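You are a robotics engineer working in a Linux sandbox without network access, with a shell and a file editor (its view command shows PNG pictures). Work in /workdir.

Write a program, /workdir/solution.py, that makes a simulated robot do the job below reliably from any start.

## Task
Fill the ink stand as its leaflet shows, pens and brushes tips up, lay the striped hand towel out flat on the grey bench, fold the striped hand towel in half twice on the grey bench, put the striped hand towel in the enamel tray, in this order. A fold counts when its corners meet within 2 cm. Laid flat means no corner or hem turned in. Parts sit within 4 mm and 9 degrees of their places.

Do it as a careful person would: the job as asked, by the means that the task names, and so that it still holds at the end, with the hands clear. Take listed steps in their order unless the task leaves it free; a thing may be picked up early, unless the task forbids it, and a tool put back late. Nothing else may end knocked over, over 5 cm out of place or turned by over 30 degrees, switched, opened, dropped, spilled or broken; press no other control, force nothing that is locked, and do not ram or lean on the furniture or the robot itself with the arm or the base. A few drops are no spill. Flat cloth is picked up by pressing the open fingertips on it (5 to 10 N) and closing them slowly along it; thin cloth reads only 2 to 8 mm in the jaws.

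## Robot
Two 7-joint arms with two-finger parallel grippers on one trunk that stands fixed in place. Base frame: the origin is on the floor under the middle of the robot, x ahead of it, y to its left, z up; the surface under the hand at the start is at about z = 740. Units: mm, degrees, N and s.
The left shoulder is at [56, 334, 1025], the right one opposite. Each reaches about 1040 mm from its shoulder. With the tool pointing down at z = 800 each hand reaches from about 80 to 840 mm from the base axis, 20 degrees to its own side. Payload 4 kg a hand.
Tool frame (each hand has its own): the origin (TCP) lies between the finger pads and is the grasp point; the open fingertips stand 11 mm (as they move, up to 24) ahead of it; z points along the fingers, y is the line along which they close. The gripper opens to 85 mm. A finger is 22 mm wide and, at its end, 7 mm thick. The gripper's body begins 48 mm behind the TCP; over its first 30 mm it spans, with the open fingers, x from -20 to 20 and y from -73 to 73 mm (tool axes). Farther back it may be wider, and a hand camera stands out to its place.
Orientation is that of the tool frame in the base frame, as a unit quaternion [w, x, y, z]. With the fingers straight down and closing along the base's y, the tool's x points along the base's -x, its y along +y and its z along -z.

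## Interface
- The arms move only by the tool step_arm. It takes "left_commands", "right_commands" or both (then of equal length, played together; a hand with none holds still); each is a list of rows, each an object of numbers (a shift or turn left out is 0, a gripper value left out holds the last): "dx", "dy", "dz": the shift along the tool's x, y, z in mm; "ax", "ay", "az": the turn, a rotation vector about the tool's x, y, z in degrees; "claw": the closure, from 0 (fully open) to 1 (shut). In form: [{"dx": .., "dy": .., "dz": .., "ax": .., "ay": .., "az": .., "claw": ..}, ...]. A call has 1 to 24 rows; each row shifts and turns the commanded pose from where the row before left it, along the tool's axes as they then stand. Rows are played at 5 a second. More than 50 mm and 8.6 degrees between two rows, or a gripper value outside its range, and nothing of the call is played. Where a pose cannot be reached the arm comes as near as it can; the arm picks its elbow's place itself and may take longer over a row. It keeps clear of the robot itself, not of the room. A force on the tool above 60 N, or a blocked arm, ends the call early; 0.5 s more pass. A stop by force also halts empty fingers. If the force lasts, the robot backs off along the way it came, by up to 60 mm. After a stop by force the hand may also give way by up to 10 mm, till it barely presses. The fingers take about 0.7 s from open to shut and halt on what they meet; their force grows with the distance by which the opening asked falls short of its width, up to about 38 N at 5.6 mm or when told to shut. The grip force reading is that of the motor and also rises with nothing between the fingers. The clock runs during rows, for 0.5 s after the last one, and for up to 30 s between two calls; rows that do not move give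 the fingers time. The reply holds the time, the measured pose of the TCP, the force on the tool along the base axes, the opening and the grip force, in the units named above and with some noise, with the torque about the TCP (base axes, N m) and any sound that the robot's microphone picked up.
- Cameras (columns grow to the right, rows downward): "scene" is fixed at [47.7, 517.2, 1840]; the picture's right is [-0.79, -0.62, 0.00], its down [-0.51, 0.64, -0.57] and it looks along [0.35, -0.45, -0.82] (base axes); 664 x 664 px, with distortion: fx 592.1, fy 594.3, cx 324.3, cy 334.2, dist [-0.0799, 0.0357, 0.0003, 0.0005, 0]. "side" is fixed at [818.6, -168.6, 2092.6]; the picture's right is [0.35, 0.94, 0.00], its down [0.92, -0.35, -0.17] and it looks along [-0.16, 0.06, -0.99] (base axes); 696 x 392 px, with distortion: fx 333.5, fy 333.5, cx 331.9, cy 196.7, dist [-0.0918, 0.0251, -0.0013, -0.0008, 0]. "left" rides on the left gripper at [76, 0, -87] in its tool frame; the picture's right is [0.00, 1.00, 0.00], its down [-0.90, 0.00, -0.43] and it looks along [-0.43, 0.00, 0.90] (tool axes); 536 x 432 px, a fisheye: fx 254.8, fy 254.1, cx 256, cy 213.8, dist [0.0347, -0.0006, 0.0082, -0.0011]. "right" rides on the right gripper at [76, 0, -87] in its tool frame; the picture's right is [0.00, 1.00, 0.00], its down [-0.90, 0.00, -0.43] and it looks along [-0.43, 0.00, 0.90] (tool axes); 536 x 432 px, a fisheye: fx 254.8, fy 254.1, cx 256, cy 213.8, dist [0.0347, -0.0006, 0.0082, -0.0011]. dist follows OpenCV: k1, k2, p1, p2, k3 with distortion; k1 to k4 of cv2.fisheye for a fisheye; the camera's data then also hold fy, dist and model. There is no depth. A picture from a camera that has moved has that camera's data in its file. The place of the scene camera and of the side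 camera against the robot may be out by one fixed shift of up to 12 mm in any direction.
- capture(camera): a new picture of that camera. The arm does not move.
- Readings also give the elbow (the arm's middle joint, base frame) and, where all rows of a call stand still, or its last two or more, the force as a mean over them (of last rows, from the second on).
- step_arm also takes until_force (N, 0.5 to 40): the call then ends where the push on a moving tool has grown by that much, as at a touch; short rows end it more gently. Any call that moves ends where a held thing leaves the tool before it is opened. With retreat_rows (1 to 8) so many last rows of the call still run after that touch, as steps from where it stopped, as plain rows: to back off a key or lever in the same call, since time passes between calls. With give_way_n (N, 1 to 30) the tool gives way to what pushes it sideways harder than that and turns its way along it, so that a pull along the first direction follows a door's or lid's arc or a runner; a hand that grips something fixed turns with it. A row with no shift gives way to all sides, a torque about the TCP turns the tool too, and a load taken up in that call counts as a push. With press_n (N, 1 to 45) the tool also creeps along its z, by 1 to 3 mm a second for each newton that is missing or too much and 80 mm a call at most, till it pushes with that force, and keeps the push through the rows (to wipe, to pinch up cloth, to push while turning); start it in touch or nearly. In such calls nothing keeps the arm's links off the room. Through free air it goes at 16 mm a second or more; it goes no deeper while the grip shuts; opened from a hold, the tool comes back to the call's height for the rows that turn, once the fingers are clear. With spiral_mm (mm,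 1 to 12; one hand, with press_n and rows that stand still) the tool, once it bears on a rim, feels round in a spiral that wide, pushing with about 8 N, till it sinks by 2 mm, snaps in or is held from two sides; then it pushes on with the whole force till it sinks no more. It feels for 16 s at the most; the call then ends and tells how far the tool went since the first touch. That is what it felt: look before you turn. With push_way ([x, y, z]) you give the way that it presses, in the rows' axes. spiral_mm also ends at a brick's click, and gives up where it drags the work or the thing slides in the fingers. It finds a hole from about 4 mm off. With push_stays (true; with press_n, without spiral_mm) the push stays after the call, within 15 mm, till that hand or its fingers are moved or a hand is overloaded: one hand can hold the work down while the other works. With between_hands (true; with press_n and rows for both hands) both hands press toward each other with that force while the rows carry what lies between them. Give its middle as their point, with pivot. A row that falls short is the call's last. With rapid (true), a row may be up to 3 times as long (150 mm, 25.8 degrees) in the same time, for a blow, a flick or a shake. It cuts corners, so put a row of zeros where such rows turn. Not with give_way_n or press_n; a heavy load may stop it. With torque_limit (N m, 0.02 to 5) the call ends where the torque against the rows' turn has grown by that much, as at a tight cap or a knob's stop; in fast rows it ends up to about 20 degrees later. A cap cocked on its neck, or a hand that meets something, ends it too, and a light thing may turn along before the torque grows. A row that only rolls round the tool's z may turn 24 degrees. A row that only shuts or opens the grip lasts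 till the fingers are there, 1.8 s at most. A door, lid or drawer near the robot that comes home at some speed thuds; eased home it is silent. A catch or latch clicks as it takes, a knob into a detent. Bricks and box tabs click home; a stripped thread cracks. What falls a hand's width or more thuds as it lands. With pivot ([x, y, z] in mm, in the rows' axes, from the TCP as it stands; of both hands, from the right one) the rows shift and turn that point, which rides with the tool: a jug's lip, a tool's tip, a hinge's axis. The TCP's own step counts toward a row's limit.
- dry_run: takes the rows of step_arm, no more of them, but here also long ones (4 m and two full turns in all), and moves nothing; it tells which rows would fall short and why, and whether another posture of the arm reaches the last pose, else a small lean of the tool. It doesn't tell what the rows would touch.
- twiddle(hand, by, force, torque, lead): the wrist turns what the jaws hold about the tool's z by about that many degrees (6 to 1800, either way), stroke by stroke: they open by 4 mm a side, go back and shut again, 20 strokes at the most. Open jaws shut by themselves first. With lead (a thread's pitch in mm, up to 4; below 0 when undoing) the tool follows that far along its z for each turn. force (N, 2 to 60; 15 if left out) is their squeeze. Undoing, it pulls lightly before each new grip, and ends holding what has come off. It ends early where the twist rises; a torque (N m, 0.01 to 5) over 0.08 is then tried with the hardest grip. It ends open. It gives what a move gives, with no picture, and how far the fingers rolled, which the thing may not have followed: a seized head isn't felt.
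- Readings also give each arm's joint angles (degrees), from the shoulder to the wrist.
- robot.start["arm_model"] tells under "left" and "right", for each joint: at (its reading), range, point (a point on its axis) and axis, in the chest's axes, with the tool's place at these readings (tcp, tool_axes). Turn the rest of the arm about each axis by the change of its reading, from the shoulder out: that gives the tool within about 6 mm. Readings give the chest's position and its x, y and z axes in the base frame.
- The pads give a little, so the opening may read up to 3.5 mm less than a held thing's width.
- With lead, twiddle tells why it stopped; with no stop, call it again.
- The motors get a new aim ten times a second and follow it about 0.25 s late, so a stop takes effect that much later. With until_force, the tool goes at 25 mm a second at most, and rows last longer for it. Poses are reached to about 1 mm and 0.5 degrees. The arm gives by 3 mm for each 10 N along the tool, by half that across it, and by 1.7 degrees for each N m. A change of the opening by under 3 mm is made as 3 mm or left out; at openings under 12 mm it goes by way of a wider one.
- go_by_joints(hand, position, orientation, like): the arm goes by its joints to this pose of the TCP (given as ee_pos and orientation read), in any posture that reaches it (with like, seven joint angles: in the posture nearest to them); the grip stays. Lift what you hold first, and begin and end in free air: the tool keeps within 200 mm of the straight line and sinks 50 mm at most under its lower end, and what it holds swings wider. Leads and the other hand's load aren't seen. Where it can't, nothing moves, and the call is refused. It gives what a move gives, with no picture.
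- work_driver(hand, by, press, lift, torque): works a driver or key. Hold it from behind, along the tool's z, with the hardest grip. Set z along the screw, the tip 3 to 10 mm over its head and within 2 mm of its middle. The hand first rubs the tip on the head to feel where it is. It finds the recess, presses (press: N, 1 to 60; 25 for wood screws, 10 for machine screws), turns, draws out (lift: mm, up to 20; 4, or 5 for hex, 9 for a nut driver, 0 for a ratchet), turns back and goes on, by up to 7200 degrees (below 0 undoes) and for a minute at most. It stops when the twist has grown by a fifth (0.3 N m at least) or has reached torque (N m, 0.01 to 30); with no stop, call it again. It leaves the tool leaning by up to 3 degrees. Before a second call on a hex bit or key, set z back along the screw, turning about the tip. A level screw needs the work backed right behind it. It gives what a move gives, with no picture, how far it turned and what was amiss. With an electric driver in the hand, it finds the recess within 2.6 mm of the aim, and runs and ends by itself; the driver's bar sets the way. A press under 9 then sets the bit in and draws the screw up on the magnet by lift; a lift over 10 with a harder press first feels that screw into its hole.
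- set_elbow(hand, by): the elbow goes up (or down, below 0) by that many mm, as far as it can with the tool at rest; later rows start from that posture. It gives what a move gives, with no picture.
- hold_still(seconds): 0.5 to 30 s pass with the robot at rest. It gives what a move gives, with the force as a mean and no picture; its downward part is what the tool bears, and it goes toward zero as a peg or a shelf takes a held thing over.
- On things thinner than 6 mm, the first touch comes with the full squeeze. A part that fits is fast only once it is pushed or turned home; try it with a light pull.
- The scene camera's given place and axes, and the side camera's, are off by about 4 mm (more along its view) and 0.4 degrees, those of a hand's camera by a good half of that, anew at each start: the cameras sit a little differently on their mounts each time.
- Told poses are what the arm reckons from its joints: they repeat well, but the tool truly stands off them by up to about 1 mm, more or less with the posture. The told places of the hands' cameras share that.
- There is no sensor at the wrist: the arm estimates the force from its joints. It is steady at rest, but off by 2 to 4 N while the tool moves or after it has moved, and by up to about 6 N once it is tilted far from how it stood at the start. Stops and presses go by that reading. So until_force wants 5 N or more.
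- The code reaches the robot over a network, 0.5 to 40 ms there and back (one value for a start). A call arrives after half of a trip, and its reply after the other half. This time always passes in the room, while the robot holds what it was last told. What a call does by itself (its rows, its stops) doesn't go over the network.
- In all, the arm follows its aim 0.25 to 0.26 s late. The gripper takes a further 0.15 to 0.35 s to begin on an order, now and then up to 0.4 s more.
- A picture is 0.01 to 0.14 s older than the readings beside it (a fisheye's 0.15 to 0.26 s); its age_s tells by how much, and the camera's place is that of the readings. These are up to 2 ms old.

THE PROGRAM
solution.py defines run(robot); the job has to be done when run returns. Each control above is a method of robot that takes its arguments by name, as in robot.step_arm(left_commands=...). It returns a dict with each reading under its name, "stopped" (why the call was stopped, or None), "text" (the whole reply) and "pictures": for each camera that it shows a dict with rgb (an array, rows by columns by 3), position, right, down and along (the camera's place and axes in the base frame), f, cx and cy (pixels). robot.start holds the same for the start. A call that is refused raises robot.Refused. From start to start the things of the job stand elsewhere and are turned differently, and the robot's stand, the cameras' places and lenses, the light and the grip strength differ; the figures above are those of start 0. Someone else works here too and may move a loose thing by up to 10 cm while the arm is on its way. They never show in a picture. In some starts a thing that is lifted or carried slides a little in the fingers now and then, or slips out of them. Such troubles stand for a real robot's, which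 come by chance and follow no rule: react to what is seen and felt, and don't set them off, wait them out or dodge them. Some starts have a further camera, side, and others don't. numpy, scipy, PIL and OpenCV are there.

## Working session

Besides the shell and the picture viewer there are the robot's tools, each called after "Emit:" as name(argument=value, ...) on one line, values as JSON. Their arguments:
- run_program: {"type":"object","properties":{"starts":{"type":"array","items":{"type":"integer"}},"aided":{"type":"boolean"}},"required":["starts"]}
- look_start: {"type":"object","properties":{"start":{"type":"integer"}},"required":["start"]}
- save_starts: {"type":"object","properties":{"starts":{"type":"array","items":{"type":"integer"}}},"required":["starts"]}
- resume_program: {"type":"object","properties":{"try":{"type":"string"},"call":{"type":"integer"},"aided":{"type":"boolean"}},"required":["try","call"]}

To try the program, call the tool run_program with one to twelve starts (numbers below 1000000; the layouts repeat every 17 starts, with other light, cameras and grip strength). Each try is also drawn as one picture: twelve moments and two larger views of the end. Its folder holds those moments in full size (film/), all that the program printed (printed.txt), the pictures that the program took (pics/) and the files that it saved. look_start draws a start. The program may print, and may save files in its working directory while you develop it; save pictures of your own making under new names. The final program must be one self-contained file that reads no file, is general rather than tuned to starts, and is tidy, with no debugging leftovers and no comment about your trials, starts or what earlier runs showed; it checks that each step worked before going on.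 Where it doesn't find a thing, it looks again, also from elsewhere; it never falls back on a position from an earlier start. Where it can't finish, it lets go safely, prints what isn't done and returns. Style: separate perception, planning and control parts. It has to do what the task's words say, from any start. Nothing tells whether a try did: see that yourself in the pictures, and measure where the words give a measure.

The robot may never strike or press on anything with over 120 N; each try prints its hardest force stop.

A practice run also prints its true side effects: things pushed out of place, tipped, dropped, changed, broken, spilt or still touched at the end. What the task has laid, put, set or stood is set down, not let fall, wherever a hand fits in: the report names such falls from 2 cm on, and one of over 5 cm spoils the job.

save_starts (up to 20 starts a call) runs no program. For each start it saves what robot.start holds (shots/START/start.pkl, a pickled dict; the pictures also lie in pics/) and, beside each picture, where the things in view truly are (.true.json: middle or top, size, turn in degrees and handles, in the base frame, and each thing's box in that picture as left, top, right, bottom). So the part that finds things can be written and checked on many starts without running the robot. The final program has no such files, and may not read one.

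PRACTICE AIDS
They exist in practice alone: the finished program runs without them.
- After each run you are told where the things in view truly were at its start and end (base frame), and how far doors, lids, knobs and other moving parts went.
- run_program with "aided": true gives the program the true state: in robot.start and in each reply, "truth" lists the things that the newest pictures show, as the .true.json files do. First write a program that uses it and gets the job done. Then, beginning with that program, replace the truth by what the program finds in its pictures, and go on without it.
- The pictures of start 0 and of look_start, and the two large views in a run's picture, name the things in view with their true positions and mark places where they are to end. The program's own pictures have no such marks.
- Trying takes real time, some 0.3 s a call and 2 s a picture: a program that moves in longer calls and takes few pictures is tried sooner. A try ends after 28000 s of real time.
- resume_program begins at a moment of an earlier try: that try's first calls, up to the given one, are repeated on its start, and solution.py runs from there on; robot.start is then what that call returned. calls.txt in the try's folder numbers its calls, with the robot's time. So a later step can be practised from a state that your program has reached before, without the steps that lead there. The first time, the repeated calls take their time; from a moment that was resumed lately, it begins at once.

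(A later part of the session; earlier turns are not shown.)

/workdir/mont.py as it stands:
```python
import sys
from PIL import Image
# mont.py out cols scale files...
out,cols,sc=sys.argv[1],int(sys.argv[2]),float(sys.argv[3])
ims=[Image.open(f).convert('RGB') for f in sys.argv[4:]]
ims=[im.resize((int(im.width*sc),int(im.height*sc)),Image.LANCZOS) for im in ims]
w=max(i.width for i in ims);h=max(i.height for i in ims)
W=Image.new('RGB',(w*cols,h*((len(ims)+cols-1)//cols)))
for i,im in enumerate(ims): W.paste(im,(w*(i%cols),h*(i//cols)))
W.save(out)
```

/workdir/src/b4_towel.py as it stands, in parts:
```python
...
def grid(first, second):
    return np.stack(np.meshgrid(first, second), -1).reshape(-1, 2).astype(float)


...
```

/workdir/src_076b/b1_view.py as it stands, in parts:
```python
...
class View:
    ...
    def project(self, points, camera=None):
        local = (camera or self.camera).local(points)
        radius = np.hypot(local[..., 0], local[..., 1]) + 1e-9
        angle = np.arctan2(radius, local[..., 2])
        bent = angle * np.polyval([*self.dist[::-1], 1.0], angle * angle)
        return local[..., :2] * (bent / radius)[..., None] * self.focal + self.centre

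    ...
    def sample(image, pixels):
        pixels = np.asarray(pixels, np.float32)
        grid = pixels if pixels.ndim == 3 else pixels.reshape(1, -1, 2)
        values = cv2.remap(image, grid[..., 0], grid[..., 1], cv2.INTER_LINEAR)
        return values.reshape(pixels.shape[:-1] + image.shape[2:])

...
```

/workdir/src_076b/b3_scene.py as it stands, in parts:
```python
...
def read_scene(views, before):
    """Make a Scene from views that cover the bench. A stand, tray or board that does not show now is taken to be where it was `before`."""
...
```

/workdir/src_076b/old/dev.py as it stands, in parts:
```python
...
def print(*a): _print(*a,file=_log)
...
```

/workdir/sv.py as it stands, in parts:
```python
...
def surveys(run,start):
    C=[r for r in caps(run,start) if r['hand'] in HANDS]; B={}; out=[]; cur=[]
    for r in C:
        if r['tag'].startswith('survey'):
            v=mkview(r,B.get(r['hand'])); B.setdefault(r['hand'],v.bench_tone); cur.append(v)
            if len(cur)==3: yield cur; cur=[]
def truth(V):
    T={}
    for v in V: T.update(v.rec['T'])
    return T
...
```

View /workdir/v/t.jpg

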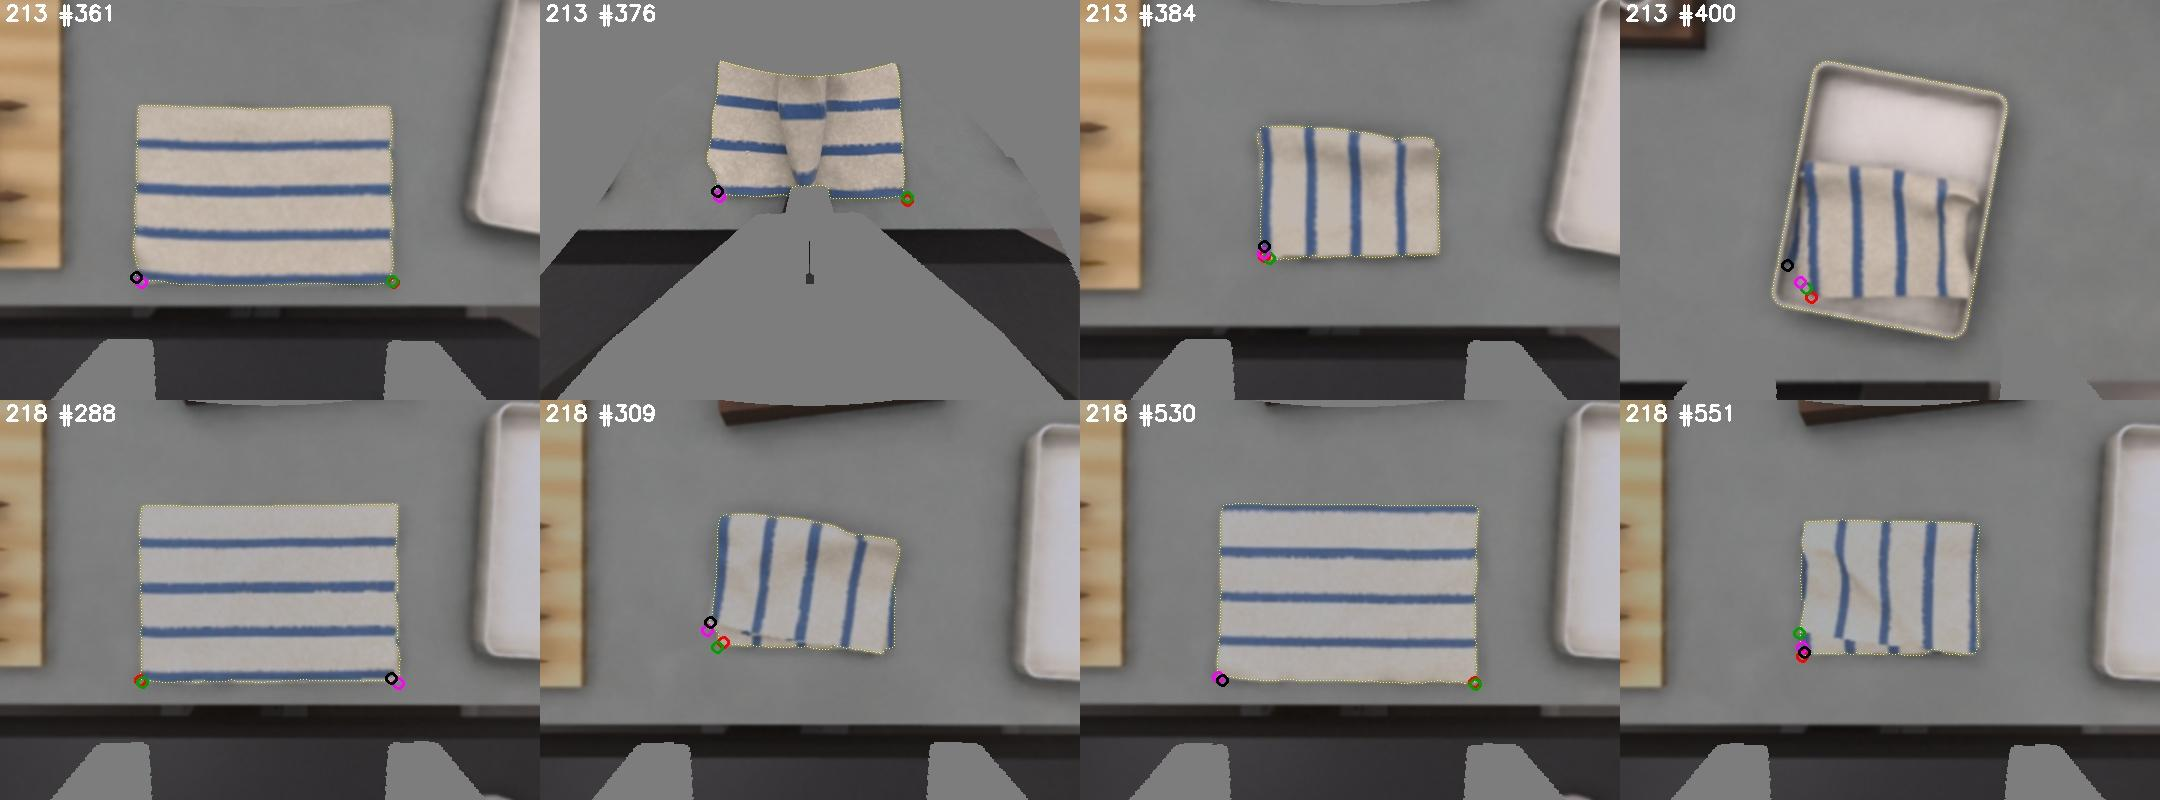

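```bash
cd /workdir; cat tw.sh; sed -n '/STAND DONE/,$p' runs/077_start208/log.txt | grep "^\* " | grep -v "strain\|shaken\|took\|stretched" | cut -c3-150;  echo; sed -n '/again/,$p' runs/077_start213/log.txt | grep "^\* " | grep -v "strain\|shaken\|took" | cut -c3-150
```

```text
#!/bin/bash
# compact towel summary
grep -a '^\* #\|^\* [A-Z]\|^\* again' runs/$1/log.txt | grep -av 'shaken\|open None' | sed -e 's/^\* //' -e 's/ | open \([0-9.]*\) top \([0-9]*\)/ o\1 T\2/' -e 's/inspect \(.\)[a-z]* area [0-9.]*/in\1/' -e "s/[{}'()]//g" -e 's/, None//g' -e 's/  */ /g' -e 's/\[ /[/g' -e 's/FALSE/X/g' -e 's/ [CS]0\.4[0-9] h[0-9]* f[0-9]* [cX][0-9:]*//g' -e 's/\(took.*\) o[0-9.]* T.*/\1/' -e 's/\(stretched [0-9]*\).*/\1/' -e 's/\(trail .\)[a-z]* area [0-9.]*/\1/' -e 's/\(trail.*\) o[0-9.]* T.*/\1/' -e 's/\(open \[.*\) o[0-9.]* T.*/\1/' -e 's/\(fold plan.*\) meet.*/\1/' | cut -c1-${W:-170}
STAND DONE t649
#445 t668 inspect right area 0.28 S0.96 h0 f76 c3:3 S0.81 h8 f30 c0:3 C0.43 h23 f32 FALSE | open 0.28 top 68 z [ 1  1 50  1]
#445 t668 open None  None diag -89 | open 0.28 top 68 z [ 1  1 50  1]
#461 t710 inspect left area 0.85 C0.91 h5 f78 c2:2 | open 0.53 top 76 z [ 1  1  1 60]
#475 t741 trail left area 0.35 True [136] | open 0.62 top 111 z [ 1 12 84 93]
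#477 t742 trail right area 0.50 True [149] | open 0.62 top 111 z [ 1 12 84 93]
#480 t747 released x [192 155 -16 -22] | open 0.77 top 12 z [  1  12 -83 -52]
#487 t758 inspect right area 0.72 S0.98 h3 f78 c0:4 S0.66 h3 f78 c3:21 | open 0.77 top 12 z [  1  12 -83 -52]
#487 t758 open [ 300.3 -114.2] 4.5  -0.7 diag 0 | open 0.77 top 12 z [  1  12 -83 -52]
#493 t771 slid diag 20 x [290 268  22  37] | open 1.0 top 13 z [ 1 12  2 13]
#500 t780 inspect right area 1.01 S0.98 h0 f78 c0:2 S0.94 h11 f78 c3:8 C0.46 h0 f78 c2:4 | open 1.0 top 13 z [ 1 12  2 13]
#500 t780 open [ 405.7 -121.8] 1.7 +- -- -0.3 diag 20 | open 1.0 top 13 z [ 1 12  2 13]
#515 t818 trail left area 0.58 True [142] | open 0.6 top 109 z [78 83  1  1]
#517 t819 trail right area 0.31 True [141] | open 0.6 top 109 z [78 83  1  1]
#520 t825 released x [-17  -4 190 171] | open 0.78 top 8 z [-77 -56   1   1]
#527 t835 inspect right area 0.73 S0.94 h7 f78 c3:5 C0.68 h0 f78 c2:1 S0.67 h0 f78 c0:18 | open 0.78 top 8 z [-77 -56   1   1]
#527 t835 open [ 300.7 -115.2] -2.6 ++ +- -0.2 diag 3 | open 0.78 top 8 z [-77 -56   1   1]
#533 t850 slid diag -1 x [ 34  28 282 288] | open 1.0 top 10 z [2 1 1 1]
#540 t858 inspect right area 1.02 S0.96 h3 f78 c0:4 S0.92 h15 f78 c3:4 C0.83 h0 f78 c1:5 C0.49 h41 f78 c2:23 | open 1.0 top 10 z [2 1 1 1]
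#540 t858 open [ 404.3 -121.2] 1.2 +- -+ -- 0.3 diag -1 | open 1.0 top 10 z [2 1 1 1]
#555 t896 trail left area 0.35 True [143] | open 0.61 top 109 z [ 1 11 80 77]
#557 t897 trail right area 0.48 True [144] | open 0.61 top 109 z [ 1 11 80 77]
#560 t902 released x [172 169 -15 -19] | open 0.75 top 11 z [  1  11 -77 -78]
#567 t913 inspect right area 0.69 S0.98 h0 f78 c0:4 S0.74 h3 f78 c3:17 C0.46 h0 f78 c1:5 C0.45 h13 f78 c2:7 | open 0.73 top 11 z [  1  11 -77 -78]
#567 t913 open [ 295.  -119.1] -0.2  -1.0 diag 6 | open 0.73 top 11 z [  1  11 -77 -78]
#573 t926 slid diag 11 x [289 274  23  33] | open 1.0 top 11 z [ 1 11  1  2]
#581 t938 inspect right area 1.01 S0.92 h3 f78 c3:4 S0.70 h0 f78 c0:2 C0.70 h3 f78 c1:6 C0.48 h0 f78 c2:5 | open 1.0 top 11 z [ 1 11  1  2]
#581 t938 open [ 404.  -119.1] 1.6 ++ +- -- -0.4 diag 11 | open 1.0 top 11 z [ 1 11  1  2]
#596 t977 trail left area 0.47 True [139] | open 0.57 top 109 z [79 83  1  1]
#598 t978 trail right area 0.48 True [140] | open 0.57 top 109 z [79 83  1  1]
#601 t983 released x [-16  -6 172 172] | open 0.74 top 4 z [-78 -75   1   1]
#608 t994 inspect right area 1.04 S0.97 h0 f78 c3:4 C0.80 h0 f78 c2:2 S0.75 h0 f78 c0:13 | open 0.74 top 4 z [-79 -75   1   1]
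#608 t994 open None  None diag 6 | open 0.74 top 4 z [-79 -75   1   1]
#623 t1034 inspect left area 0.78 C0.84 h2 f78 c1:3 | open 0.46 top 79 z [ 1  1  1 46]
#644 t1084 inspect left area 0.81 S0.97 h0 f78 c0:2 C0.93 h0 f78 c2:1 | open 0.52 top 52 z [ 1  6  1 21]
#658 t1120 trail left area 0.40 True [141] | open 0.59 top 109 z [ 1 28 79 78]
#660 t1121 trail right area 0.53 True [138] | open 0.59 top 109 z [ 1 28 79 78]
#663 t1126 released x [168 157  -3 -22] | open 0.71 top 28 z [  1  28 -78 -78]
#670 t1136 inspect right area 1.03 S0.96 h3 f78 c0:4 S0.78 h8 f78 c3:23 C0.57 h5 f78 c1:14 C0.49 h5 f78 c2:8 | open 0.71 top 28 z [  1  28 -78 -78]
#670 t1136 open None  None diag 5 | open 0.71 top 28 z [  1  28 -78 -78]
#685 t1174 trail left area 0.55 True [128] | open 0.56 top 109 z [77 98  1  1]
#687 t1175 trail right area 0.46 True [132] | open 0.56 top 109 z [77 98  1  1]
#690 t1180 released x [ -7  -1 171 174] | open 0.73 top 4 z [-79 -66   1   1]
#697 t1190 inspect right area 0.70 S0.95 h3 f78 c3:4 C0.85 h2 f78 c2:2 S0.78 h5 f78 c0:7 | open 0.73 top 4 z [-79 -66   1   1]
#697 t1190 open [ 292.5 -119.9] 1.0 ++ +- -0.1 diag 21 | open 0.73 top 4 z [-79 -66   1   1]
LIMIT

spiral black 0.10 TRUE off [ 0.4  1.  -0.5] yaw 0 tilt 0 stand [559.0, -227.0] -87.0
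seated black TRUE off [ 0.4  1.  -0.5] yaw 0 tilt 0 stand [559.0, -227.0] -87.0
examine red [551.6 -43.4 764.2] yaw 88.3 tilt 0 ERR [ 0.6  1.6 -2.8] 0.3 c0.69
plan red right seat
touch red -0.40 TRUE off [ 0.5 -0.  -0.5] yaw 0 tilt 0 stand [559.0, -225.0] -87.0
seated red TRUE off [ 0.5 -0.  -0.5] yaw 0 tilt 0 stand [559.0, -225.0] -87.0
examine blue [469.8 -65.2 765.3] yaw 55.5 tilt 0 ERR [-0.2  1.8 -1.7] -0.5 c0.68
plan blue right seat
touch blue -0.20 TRUE off [-0.3 -0.1 -0.5] yaw 90 tilt 0 stand [559.0, -225.0] -87.0
seated blue TRUE off [-0.3 -0.1 -0.5] yaw 90 tilt 0 stand [559.0, -225.0] -87.0
examine white [342.8 -32.8 766. ] yaw 0.0 tilt 0 ERR [0.8 0.2 0. ] 25.0 c0.68
plan white right seat
touch white 15.10 TRUE off [-0.2  0.8  0. ] yaw 194 tilt 0 stand [558.0, -224.0] -87.0
spiral white 14.90 TRUE off [0.2 0.6 0. ] yaw 196 tilt 1 stand [561.0, -218.0] -88.0
examine white [ 619.4 -421.6  766. ] yaw 0.0 tilt 0 ERR [0.4 1.4 0. ] 0.0 c0.68
plan white right seat
touch white 2.90 TRUE off [0.2 0.6 0. ] yaw 193 tilt 0 stand [561.0, -218.0] -88.0
seated white TRUE off [0.2 0.6 0. ] yaw 193 tilt 0 stand [561.0, -218.0] -88.0
examine green [350.2 113.9 761.5] yaw 0.0 tilt 90 ERR [ 0.2 -0.1 -2.5] 0.0 c0.82
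plan green right lay
examine green [291.9 268.9 749. ] yaw 0.0 tilt 90 ERR [0.9 0.9 1. ] -32.0 c0.66
plan green right seat
end green -0.75 -1.50
touch green 1.35 TRUE off [ 1.6 18.  20. ] yaw 181 tilt 2 stand [561.0, -218.0] -88.0
sight green [-0.98  3.51  1.55] [ 0.25  0.25 20.  ] 1.29 TRUE off [ 1.5 17.  20. ] yaw 181 tilt 2 stand [561.0, -218.0] -88.0
end green -0.75 0.00
touch green over TRUE off [ 2.8 -4.1 24. ] yaw 181 tilt 2 stand [561.0, -218.0] -88.0
touch green 10.20 TRUE off [ 3.8 -5.1 10. ] yaw 182 tilt 5 stand [561.0, -218.0] -88.0
spiral green 12.90 TRUE off [ 4.8 -5.2  8. ] yaw 182 tilt 6 stand [561.0, -218.0] -88.0
examine green None c0.66
CRASH Traceback (most recent call last):
#194 t292 inspect right area 0.26 S0.97 h2 f42 c0:2 S0.68 h5 f22 c3:4 | open 0.25 top 61 z [ 2  1 30  3]
#194 t292 open None  None diag -24 | open 0.25 top 61 z [ 2  1 30  3]
#209 t329 inspect left area 0.36 C0.75 h15 f78 FALSE C0.44 h8 f64 c2:6 C0.44 h0 f24 c1:6 | open 0.37 top 80 z [61  1  1  1]
#217 t347 stretched 398.5 | open 0.21 top 307 z [287 176 272 133]
#228 t367 inspect left area 0.54 C0.96 h0 f78 c1:7 C0.77 h0 f34 c2:7 S0.41 h8 f78 FALSE | open 0.53 top 52 z [38  1  1  1]
#236 t389 stretched 337.9 | open 0.09 top 301 z [287 275  81  78]
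#241 t399 trail left area 0.37 True [162] | open 0.67 top 109 z [95 79  1 31]
#243 t400 trail right area 0.36 True [165] | open 0.67 top 109 z [95 79  1 31]
#246 t406 released x [-12 -11 194 188] | open 0.84 top 31 z [-40 -47   1  31]
#255 t420 inspect right area 0.79 C0.82 h0 f78 c2:5 S0.47 h0 f78 c0:9 | open 0.84 top 31 z [-40 -47   1  31]
#255 t420 open [ 278.6 -181.6] 3.1  2.2 diag 39 | open 0.84 top 31 z [-40 -47   1  31]
#262 t439 slid diag 41 x [ 20  43 295 256] | open 0.99 top 31 z [ 1  1  1 31]
#271 t453 inspect right area 1.01 C0.91 h2 f78 c2:5 C0.85 h0 f78 c1:4 S0.83 h5 f78 c0:3 | open 0.99 top 31 z [ 1  1  1 31]
#271 t453 open [ 360.4 -188.5] -2.8 ++ -+ -- 1.8 diag 41 | open 0.99 top 31 z [ 1  1  1 31]
#278 t470 slid diag 14 x [ 24  39 292 264] | open 1.0 top 30 z [ 2  1  1 30]
#285 t479 inspect right area 1.02 C0.90 h2 f78 c2:5 S0.87 h5 f78 c0:3 C0.85 h0 f78 c1:4 | open 1.0 top 30 z [ 2  1  1 30]
#285 t479 open [ 359.9 -185.8] -2.3 ++ -+ -- -1.2 diag 14 | open 1.0 top 30 z [ 2  1  1 30]
#295 t512 stretched 341.0 | open 0.09 top 299 z [ 75  77 276 298]
#300 t522 trail left area 0.35 True [151] | open 0.65 top 108 z [  8   2  84 108]
#302 t524 trail right area 0.34 True [151] | open 0.65 top 108 z [  8   2  84 108]
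#305 t529 released x [177 185 -18  -5] | open 0.78 top 10 z [  7   2 -60 -64]
#312 t539 inspect right area 0.73 S0.94 h7 f78 c0:1 C0.93 h0 f78 c1:3 S0.41 h10 f78 c3:11 | open 0.78 top 10 z [  7   2 -60 -64]
#312 t539 open [ 253.2 -181.3] -1.5 ++ +- 0.4 diag 16 | open 0.78 top 10 z [  7   2 -60 -64]
#319 t556 slid diag 3 x [287 297  43  32] | open 1.0 top 10 z [7 2 7 1]
#328 t571 inspect right area 1.02 C0.90 h0 f78 c2:4 S0.77 h5 f78 c3:4 S0.74 h7 f78 c0:4 C0.72 h0 f78 c1:4 | open 1.0 top 10 z [7 2 7 1]
#328 t571 open [ 365.8 -188.1] -1.4 ++ +- -+ -- -1.0 diag 3 | open 1.0 top 10 z [7 2 7 1]
#334 t584 slid diag -3 x [285 299  47  35] | open 0.99 top 11 z [7 2 7 1]
#343 t597 inspect right area 1.01 S0.96 h8 f78 c0:3 C0.95 h0 f78 c1:5 C0.88 h0 f78 c2:5 S0.72 h13 f78 c3:9 | open 0.99 top 11 z [7 2 7 1]
#343 t597 open [ 368.4 -188. ] -1.1 ++ +- -+ -- 1.9 diag -3 | open 0.99 top 11 z [7 2 7 1]
#343 t597 fold plan [0.0, 0.0] 40.0 [ 383.  -187.7] 0.0 24.1 meet [250 252 351 349 429 432] diag -3 x [285 299  47  35] | open 0.99 top 11 z [7 2 7 
#355 t642 fold laid 40.0 meet [258 254   2   6 254 258] x [21 22 21 26] | open 0.5 top 25 z [3 1 1 2]
#361 t654 fold seen area 0.50 [ 308.2 -182. ] -0.3 261.1 180.8 96.6 meet [258 254   2   6 254 258] y [-312 -312  -58  -54] x [21 22 21 26] | open 0.
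#361 t654 fold plan [0.0, 7.0] 40.0 [ 363.7 -187.7] 0.0 23.2 meet [258 254   2   6 254 258] diag -4 x [21 22 21 26] | open 0.51 top 9 z [3 1 1 2]
#376 t697 wings area 0.26 [95. 94.] [ 232.7 -181.9] true [97 98 90 92] | open 0.36 top 51 z [3 1 1 2]
#378 t707 fold laid 40.0 meet [ 8  7  5  6  3 12] x [69 66 71 77] | open 0.23 top 42 z [5 4 3 1]
#384 t719 fold seen area 0.25 [ 331.5 -186.7] 0.0 183.0 134.0 91.1 meet [ 9  7  5  6  3 12] y [-102 -107 -101 -102] x [68 66 71 77] | open 0.25 top 
#384 t719 fold spread 4.8 meet [ 9  7  5  6  3 12] y [-102 -107 -101 -102] x [68 66 71 77] | open 0.25 top 29 z [4 4 3 1]
#395 t748 fold dragged meet [43  7 12 23 20 31] y [-416 -409 -404 -391] x [ 85  95 101 120] | open 0.23 top 47 z [5 5 6 9]
#400 t753 fold seen area 0.54 in tray [ 385.4 -494.1] -10.7 False [160.4 131.7] meet [40  7 10 22 18 30] y [-415 -409 -404 -391] x [ 86  95 101 119]
again
#432 t815 inspect right area 0.24 C0.80 h12 f78 FALSE C0.66 h11 f78 FALSE C0.58 h11 f78 FALSE | open 0.25 top 48 z [15  5 11  2]
#432 t815 open None  None diag 46 | open 0.25 top 48 z [15  5 11  2]
#449 t855 inspect left area 0.34 S1.00 h0 f78 c0:7 S0.60 h13 f78 FALSE | open 0.36 top 80 z [ 1 17 27  1]
#457 t873 stretched 359.5 | open 0.19 top 303 z [285 202 216 113]
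#462 t883 trail left area 0.15 False [69] | open 0.27 top 112 z [93 11 23  1]
#473 t904 inspect right area 0.55 S0.94 h5 f78 c0:2 S0.41 h5 f78 c3:16 | open 0.55 top 33 z [ 1  1  1 21]
#473 t904 open None  None diag 88 | open 0.55 top 33 z [ 1  1  1 21]
#489 t948 inspect left area 0.41 C0.94 h0 f48 c2:8 C0.57 h15 f50 FALSE S0.42 h13 f78 c3:14 | open 0.44 top 75 z [44  2  5 21]
#498 t978 stretched 354.0 | open 0.14 top 306 z [278 213 216 107]
#503 t988 trail left area 0.11 False [31] | open 0.29 top 115 z [83 19 25 20]
#514 t1008 inspect right area 0.67 S0.91 h17 f34 FALSE C0.60 h15 f72 c2:6 S0.60 h5 f34 c0:2 S0.54 h20 f74 c3:6 | open 0.65 top 23 z [ 1  2 23  1]
#514 t1008 open None  None diag 140 | open 0.65 top 23 z [ 1  2 23  1]
#532 t1046 inspect right area 0.37 S0.75 h10 f46 FALSE C0.50 h2 f12 c2:5 | open 0.37 top 51 z [36  3  6  1]
#532 t1046 open None  None diag 137 | open 0.37 top 51 z [36  3  6  1]
#547 t1080 inspect left area 0.23 C0.54 h2 f44 c2:7 C0.40 h25 f66 FALSE | open 0.24 top 88 z [74  1  4 26]
#555 t1100 stretched 381.7 | open 0.09 top 305 z [298   1   1 214]
#569 t1128 inspect right area 0.28 S0.66 h49 f48 c0:21 S0.54 h48 f78 c3:9 C0.46 h17 f30 FALSE | open 0.26 top 61 z [61 20 15 17]
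#569 t1128 open None  None diag -12 | open 0.26 top 61 z [61 20 15 17]
#583 t1162 inspect left area 0.29 S0.42 h0 f78 c3:17 | open 0.35 top 77 z [ 1 77 62 19]
#592 t1191 stretched 296.8 | open 0.21 top 308 z [283 299 283 214]
#597 t1201 trail left area 0.14 False [0] | open 0.21 top 117 z [ 92 108  91   3]
LIMIT
```

```bash
cd /workdir; python3 mont.py v/t.jpg 4 1.0 runs/077_start208/i{487,500,527,540,567,581,608,697}.jpg runs/077_start213/i{432,503,569,597}.jpg
```

```text
(no output)
```

View /workdir/v/t.jpg

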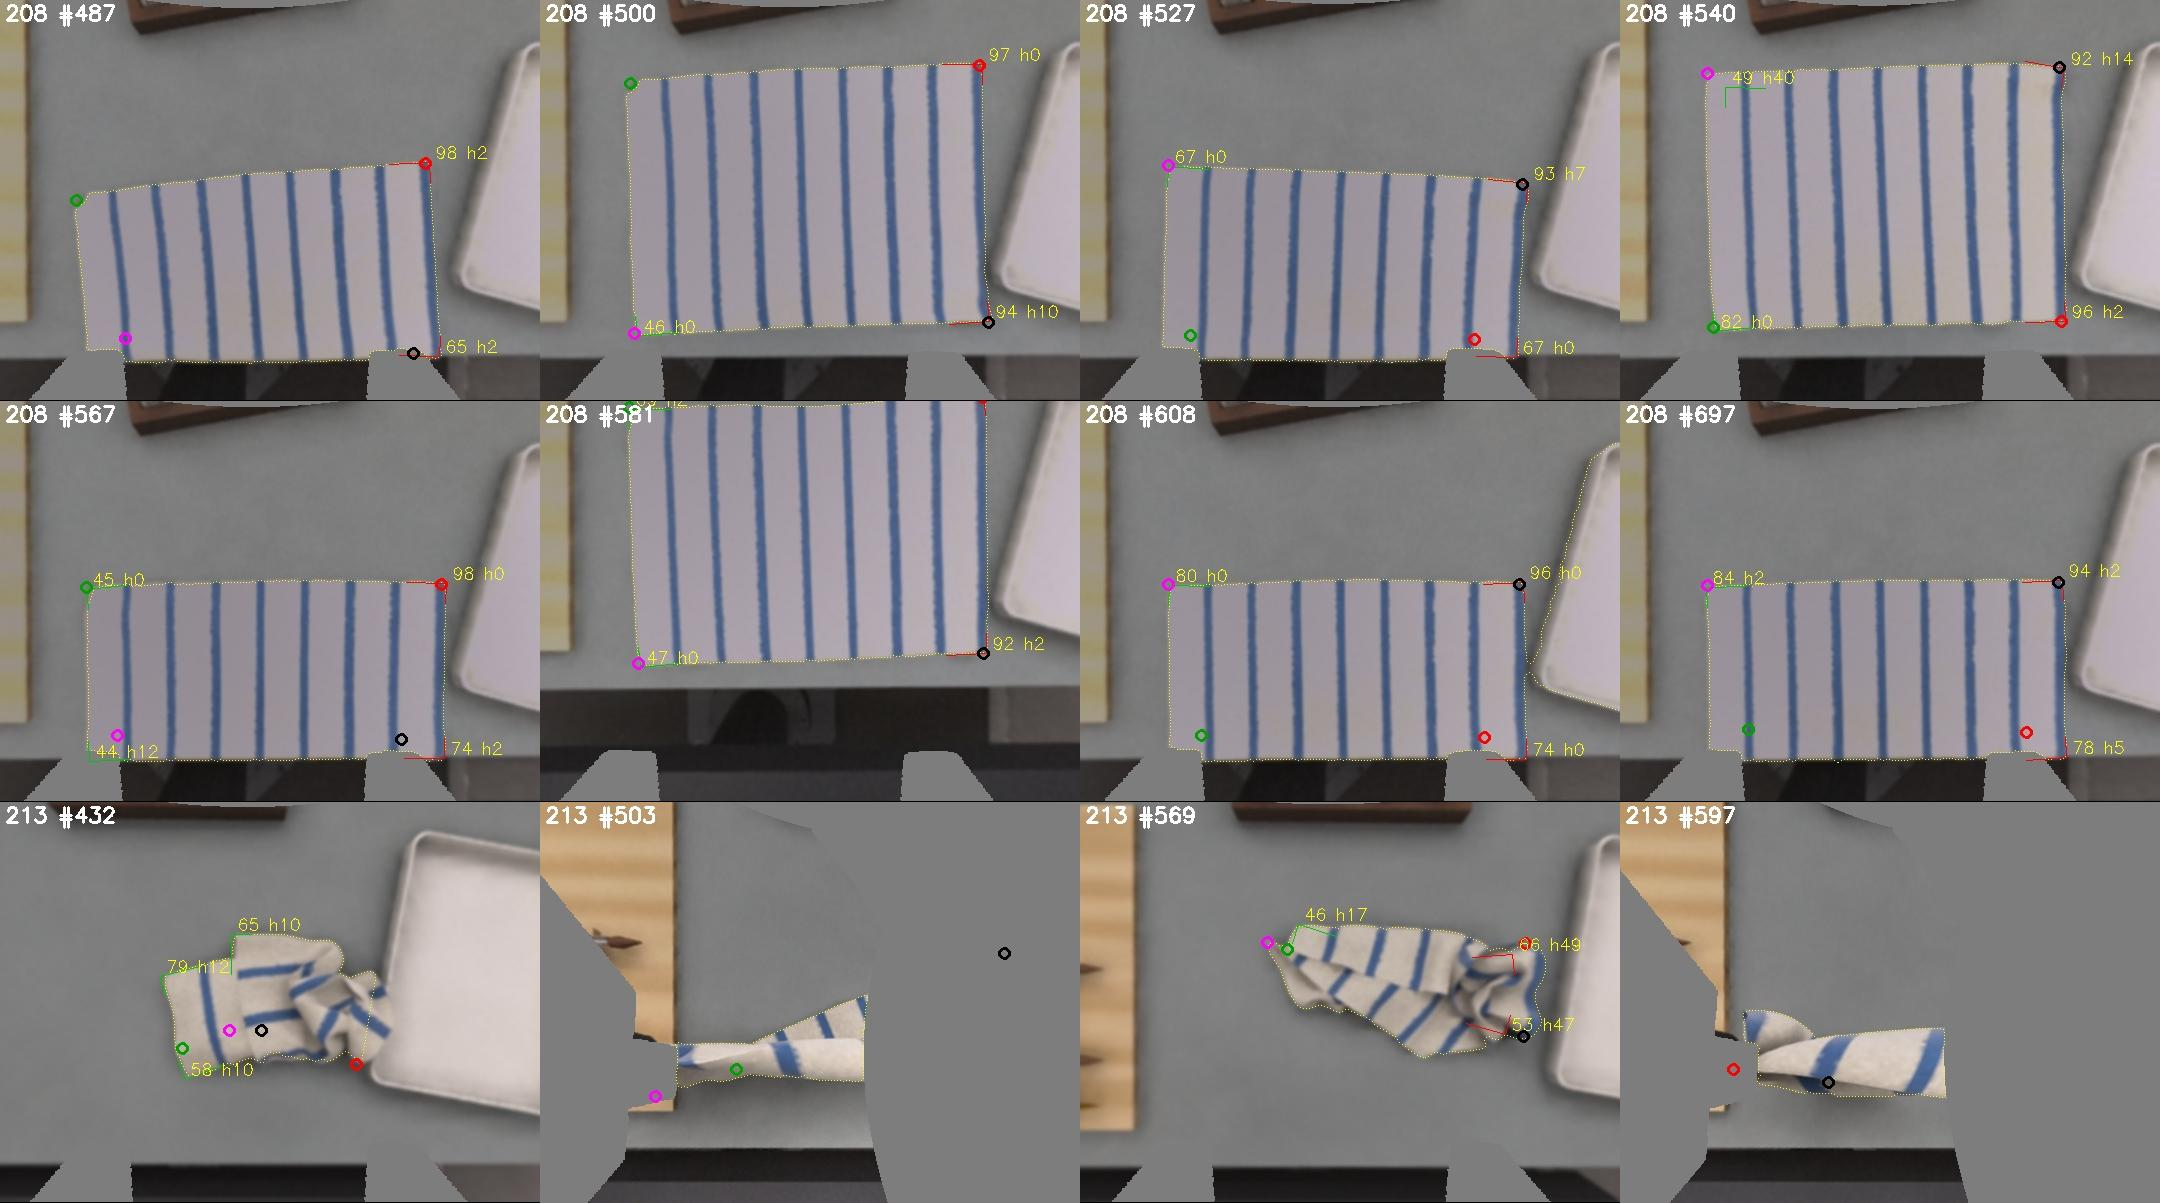

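```bash
cd /workdir; sed -n 1,110p src/b1_view.py; cat tl.py; cat > k36.py <<'E'
from k15 import *
np.set_printoptions(precision=2,suppress=True,linewidth=220)
ims=[]
for st in (218,204,205,206,208,210,211,212,213,214,217,220):
    V=next(iter(surveys(77,st))); T=truth(V); S=read_scene(V,None)
    print(st,'tray',S.tray is not None,'board',S.board is not None,end=' ')
    for v,name,sz in ((V[0],'pen board',(250,140)),(V[1],'enamel tray',(150,120)),(V[2],'striped hand towel',(60,60))):
        c=np.array(T[name]['centre'],float); pts=np.c_[c[:2]+grid(np.linspace(-.5,.5,15)*sz[0],np.linspace(-.5,.5,15)*sz[1]),np.full(225,c[2])]
        px=v.project(pts); t=v.sample(v.tones,px); raw=v.sample(np.float32(v.rec['pic']['rgb'] if 'pic' in v.rec else v.rgb),px); k=t[:,0]>np.median(t[:,0])
        print('|',name[:5],np.median(t[k],0),np.median(raw[k],0).astype(int),'b',np.exp(v.bench_tone).astype(int) if 0 else v.bench_tone,end=' ')
    print()
E
python3 k36.py
```

```text
# --------------------------------------------------------------------------------------
# Perception: pictures
# --------------------------------------------------------------------------------------

def box_points(low, high, steps=2):
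    axes = [np.linspace(a, b, steps) for a, b in zip(low, high)]
    return np.stack(np.meshgrid(*axes), -1).reshape(-1, 3)


def gripper_parts(opening):
    """Convex pieces that cover the gripper, in its tool frame."""
    half, tip = opening / 2, FINGER_REACH + 2.0 - 13.0 * (opening / 85.0) ** 3
    parts = [box_points((-30, -32, -80), (30, 32, -60), 5), box_points((-20, -20, -60), (20, 20, -48), 5)]
    for sign in (1, -1):
        pad = box_points((-13, half - 2, tip - 42), (13, half + 11, tip), 3)
        knuckle = box_points((-15, half, tip - 56), (15, half + 30, tip - 36), 3)
        root = box_points((-20, 8, -72), (20, 48 + half * 0.6, -56), 3)
        parts += [piece * [1, sign, 1] for piece in (pad, np.vstack([knuckle, root]))]
    return parts


def disc(radius):
    size = 2 * int(round(radius)) + 1
    return cv2.getStructuringElement(cv2.MORPH_ELLIPSE, (size, size))


def grown(mask, radius):
    return cv2.dilate(mask.astype(np.uint8), disc(radius)) > 0


def shrunk(mask, radius):
    return cv2.erode(mask.astype(np.uint8), disc(radius)) > 0


def closed(mask, radius):
    return shrunk(grown(mask, radius), radius)


def opened(mask, radius):
    return grown(shrunk(mask, radius), radius)


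def blobs(mask, least=1):
    """The connected pieces of a mask with at least so many pixels, largest first."""
    count, labels, stats, _ = cv2.connectedComponentsWithStats(mask.astype(np.uint8))
    areas = stats[:, cv2.CC_STAT_AREA]
    return [labels == i for i in sorted(range(1, count), key=lambda i: -areas[i]) if areas[i] >= least]


def hull_of(mask):
    filled = np.zeros(mask.shape, np.uint8)
    if mask.any():
        cv2.fillConvexPoly(filled, cv2.convexHull(cv2.findNonZero(mask.astype(np.uint8))), 1)
    return filled > 0


class View:
    """A hand camera's picture, with its colours taken relative to the bench.

    `tones` holds for each pixel the log brightness, log red/green and log blue/green, all
    zero on the bench, so they do not depend on the light or on the camera's colour cast.
    """

    def __init__(self, picture, tool, opening, mount_error=None, bench_tone=None):
        self.tool = tool
        self.focal = np.array([picture["f"], picture["fy"]], float)
        self.centre = np.array([picture["cx"], picture["cy"]], float)
        self.dist = np.array(picture["dist"], float)
        axes = np.array([picture["right"], picture["down"], picture["along"]], float).T
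        self.told = Pose(np.array(picture["position"], float), axes)
        self.camera = self.corrected(np.zeros(6) if mount_error is None else mount_error)
        self.rgb = np.asarray(picture["rgb"])
        self.valid = self._unobstructed(opening)
        self.tones, self.bench_tone = self._relative_tones(bench_tone)

    def corrected(self, mount_error):
        """The camera's frame, given the shift and turn of its mount (camera axes)."""
        return Pose(self.told.place(mount_error[:3]), self.told.axes @ turn(mount_error[3:]))

    def project(self, points, camera=None):
        local = (camera or self.camera).local(points)
        radius = np.hypot(local[..., 0], local[..., 1]) + 1e-9
        angle = np.arctan2(radius, local[..., 2])
        bent = angle * np.polyval([*self.dist[::-1], 1.0], angle * angle)
        return local[..., :2] * (bent / radius)[..., None] * self.focal + self.centre

    def rays(self, pixels):
        plane = (np.asarray(pixels, float) - self.centre) / self.focal
        bent = np.linalg.norm(plane, axis=-1) + 1e-9
        angle = bent.copy()
        for _ in range(4):
            angle = bent / np.polyval([*self.dist[::-1], 1.0], angle * angle)
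        local = np.concatenate([plane * (np.sin(angle) / bent)[..., None], np.cos(angle)[..., None]], -1)
        return local @ self.camera.axes.T

    def on_level(self, pixels, z):
        """Where the rays of these pixels meet the level z."""
        rays = self.rays(pixels)
        return self.camera.point + rays * ((z - self.camera.point[2]) / np.minimum(rays[..., 2], -1e-3))[..., None]

    @staticmethod
    def sample(image, pixels):
        pixels = np.asarray(pixels, np.float32)
        grid = pixels if pixels.ndim == 3 else pixels.reshape(1, -1, 2)
        values = cv2.remap(image, grid[..., 0], grid[..., 1], cv2.INTER_LINEAR)
        return values.reshape(pixels.shape[:-1] + image.shape[2:])

    def sees(self, pixels):
        return self.sample(self.valid.astype(np.uint8) * 255, pixels) > 250

import glob,pickle,json,os,sys,re
from PIL import Image
for _f in ['a_head']+sorted(os.path.basename(f)[:-3] for f in glob.glob('/workdir/src/[bc][0-9]*.py')): exec(compile(open('/workdir/src/%s.py'%_f).read(),_f,'exec'))
np.set_printoptions(precision=2,suppress=True,linewidth=220)
def caps(run,start):
    d='/workdir/runs/%03d_start%d/'%(run,start)
    P=sorted(f for f in glob.glob(d+'pics/*.png') if '/000_' not in f); C=sorted(glob.glob(d+'cap*.pkl'),key=lambda f:int(re.findall(r'cap(\d+)',f)[0]))
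    P=sorted(P,key=lambda f:int(os.path.basename(f).split('_')[0]))[-len(C):] if C else []
    out=[]
    for p,c in zip(P,C):
        r=pickle.load(open(c,'rb')); r['file']=p; r['hand']=p.split('_')[-1][:-4]; r['n']=int(re.findall(r'cap(\d+)',c)[0]); r['T']={t['name']:t for t in r['truth'] or []}; out.append(r)
    return out
def mkview(r,bench=None,mount=None):
    pic=json.load(open(r['file'].replace('.png','.json'))); pic['rgb']=np.array(Image.open(r['file']).convert('RGB')); h=r['hand']
    w,x,y,z=r[h+'_orientation']
    v=View(pic,Pose(np.array(r[h+'_ee_pos']),Rotation.from_quat([x,y,z,w]).as_matrix()),r[h+'_gripper_width'],r.get('mount') if mount is None else mount,r.get('bench') if bench is None else bench); v.rec=r; return v
def views(run,start,want=None):
    B={}; out=[]
    for r in caps(run,start):
        if r['hand'] not in HANDS: continue
        if want and r['hand'] in B and not want(r): continue
        v=mkview(r,B.get(r['hand'])); B.setdefault(r['hand'],v.bench_tone)
        if not want or want(r): out.append(v)
    return out
def tone_rgb(t):
    g=t[...,0]-(t[...,1]+t[...,2])/3; return np.uint8(np.clip(np.exp(np.stack([g+t[...,1],g,g+t[...,2]],-1))*125,0,255))
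def show(ims,out='/workdir/v/a.png',cols=4,flip=False):
    ims=[i[::-1,::-1] if flip else i for i in ims]
    h=max(i.shape[0] for i in ims); w=max(i.shape[1] for i in ims); W=np.zeros((h*((len(ims)+cols-1)//cols),w*cols,3),np.uint8)
    for k,i in enumerate(ims): W[k//cols*h:k//cols*h+i.shape[0],k%cols*w:k%cols*w+i.shape[1]]=i
    Image.fromarray(W).save(out)
S13=[0,1,2,3,4,7,8,10,12,13,14,16]
def rawview(png,opening=85.0):
    pic=json.load(open(png.replace('.png','.json'))); pic['rgb']=np.array(Image.open(png).convert('RGB'))
    C=np.array([pic['right'],pic['down'],pic['along']]).T; M=np.array([[0,1,0],[-.9026,0,-.4305],[-.4305,0,.9026]]).T; R=C@M.T
    return View(pic,Pose(np.array(pic['position'])-R@CAMERA_MOUNT,R),opening)
def draw(C,corners,truth=None,size=None):
    im=np.ascontiguousarray(tone_rgb(C.plan.tones)); P=C.plan; q=lambda p:tuple(int(round(a)) for a in P.cells(p))
    for p in C.outline()[::2]: im[q(p)[1],q(p)[0]]=(255,255,0)
    for c in corners:
        col=(255,0,0) if c.striped else (0,200,0)
        cv2.line(im,q(c.point),q(c.point+c.long*40),col,2); cv2.line(im,q(c.point),q(c.point+c.short*20),col,2)
    if truth is not None:
        for i,p in enumerate(truth): cv2.circle(im,q(C.view.on_level(C.view.project(np.array(p)),P.z)),4,[(255,0,0),(0,160,0),(255,0,255),(0,0,0)][i],1)
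    im=np.ascontiguousarray(im[::-1,::-1]); H,W=im.shape[:2]
    for c in corners: u,v=q(c.point); cv2.putText(im,'%d h%d'%(c.score*100,c.height),(W-u+5,H-v-5),0,0.45,(255,255,0),1)
    return im
218 tray True board False | pen b [ 0.13 -0.   -0.21] [255 253 180] b [ 5.25  0.01 -0.12] | ename [0.4  0.02 0.03] [250 242 226] b [ 5.08  0.01 -0.09] | strip [ 0.32  0.03 -0.02] [252 241 213] b [ 5.07  0.01 -0.1 ] 
204 tray True board True | pen b [ 0.17  0.2  -0.27] [190 155 110] b [ 4.83 -0.02 -0.06] | ename [ 0.49  0.06 -0.02] [193 194 174] b [ 4.7  -0.06 -0.08] | strip [ 0.35  0.08 -0.07] [183 180 153] b [ 4.73 -0.06 -0.08] 
205 tray True board True | pen b [ 0.14  0.17 -0.27] [253 223 159] b [ 5.18 -0.05 -0.03] | ename [0.41 0.06 0.03] [255 255 255] b [ 5.2  -0.06 -0.03] | strip [ 0.3   0.06 -0.02] [254 254 239] b [ 5.17 -0.06 -0.03] 
206 tray True board True | pen b [ 0.2   0.18 -0.28] [220 187 133] b [ 4.95 -0.03 -0.04] | ename [ 0.44  0.01 -0.01] [254 254 247] b [ 5.06 -0.01 -0.02] | strip [ 0.35  0.06 -0.07] [249 237 216] b [ 5.04 -0.02 -0.02] 
208 tray False board True | pen b [ 0.16  0.09 -0.25] [254 231 173] b [ 5.21  0.   -0.05] | ename [0.4  0.05 0.07] [254 254 254] b [ 5.11 -0.05 -0.07] | strip [0.24 0.05 0.01] [253 253 239] b [ 5.23 -0.05 -0.06] 
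210 tray False board True | pen b [ 0.13  0.15 -0.26] [238 212 151] b [ 5.15 -0.04 -0.05] | ename [ 0.33 -0.03  0.08] [254 254 254] b [ 5.23  0.03 -0.08] | strip [ 0.26 -0.03  0.07] [254 254 250] b [ 5.23  0.03 -0.08] 
211 tray True board True | pen b [ 0.2   0.2  -0.28] [207 172 118] b [ 4.84 -0.03 -0.09] | ename [ 0.54  0.07 -0.02] [206 205 187] b [ 4.78 -0.06 -0.07] | strip [ 0.3   0.09 -0.07] [184 180 157] b [ 4.74 -0.06 -0.07] 
212 tray True board True | pen b [ 0.18  0.19 -0.28] [245 198 136] b [ 5.06  0.01 -0.08] | ename [ 0.47  0.01 -0.02] [255 253 231] b [ 5.07 -0.01 -0.07] | strip [ 0.4   0.06 -0.06] [244 230 201] b [ 4.96 -0.01 -0.07] 
213 tray True board True | pen b [ 0.19  0.19 -0.28] [222 185 128] b [ 4.95 -0.01 -0.07] | ename [0.46 0.05 0.03] [254 254 254] b [ 5.09 -0.05 -0.03] | strip [ 0.25  0.07 -0.06] [216 212 202] b [ 5.02 -0.05 -0.03] 
214 tray True board True | pen b [ 0.2   0.18 -0.28] [239 195 132] b [ 4.95  0.01 -0.09] | ename [ 0.47  0.04 -0.01] [246 233 212] b [ 4.93  0.01 -0.08] | strip [ 0.35  0.07 -0.06] [226 209 181] b [ 4.87  0.01 -0.09] 
217 tray True board True | pen b [ 0.2   0.19 -0.28] [221 186 134] b [ 4.96 -0.02 -0.04] | ename [ 0.47  0.05 -0.02] [216 227 220] b [ 4.94 -0.1  -0.01] | strip [ 0.18  0.08 -0.06] [203 209 195] b [ 5.03 -0.1  -0.01] 
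220 tray True board True | pen b [ 0.19  0.18 -0.27] [234 192 130] b [ 5.01  0.   -0.1 ] | ename [ 0.43  0.04 -0.01] [238 224 198] b [ 4.95  0.02 -0.1 ] | strip [ 0.34  0.07 -0.06] [237 220 187] b [ 4.97  0.01 -0.1 ] 
```

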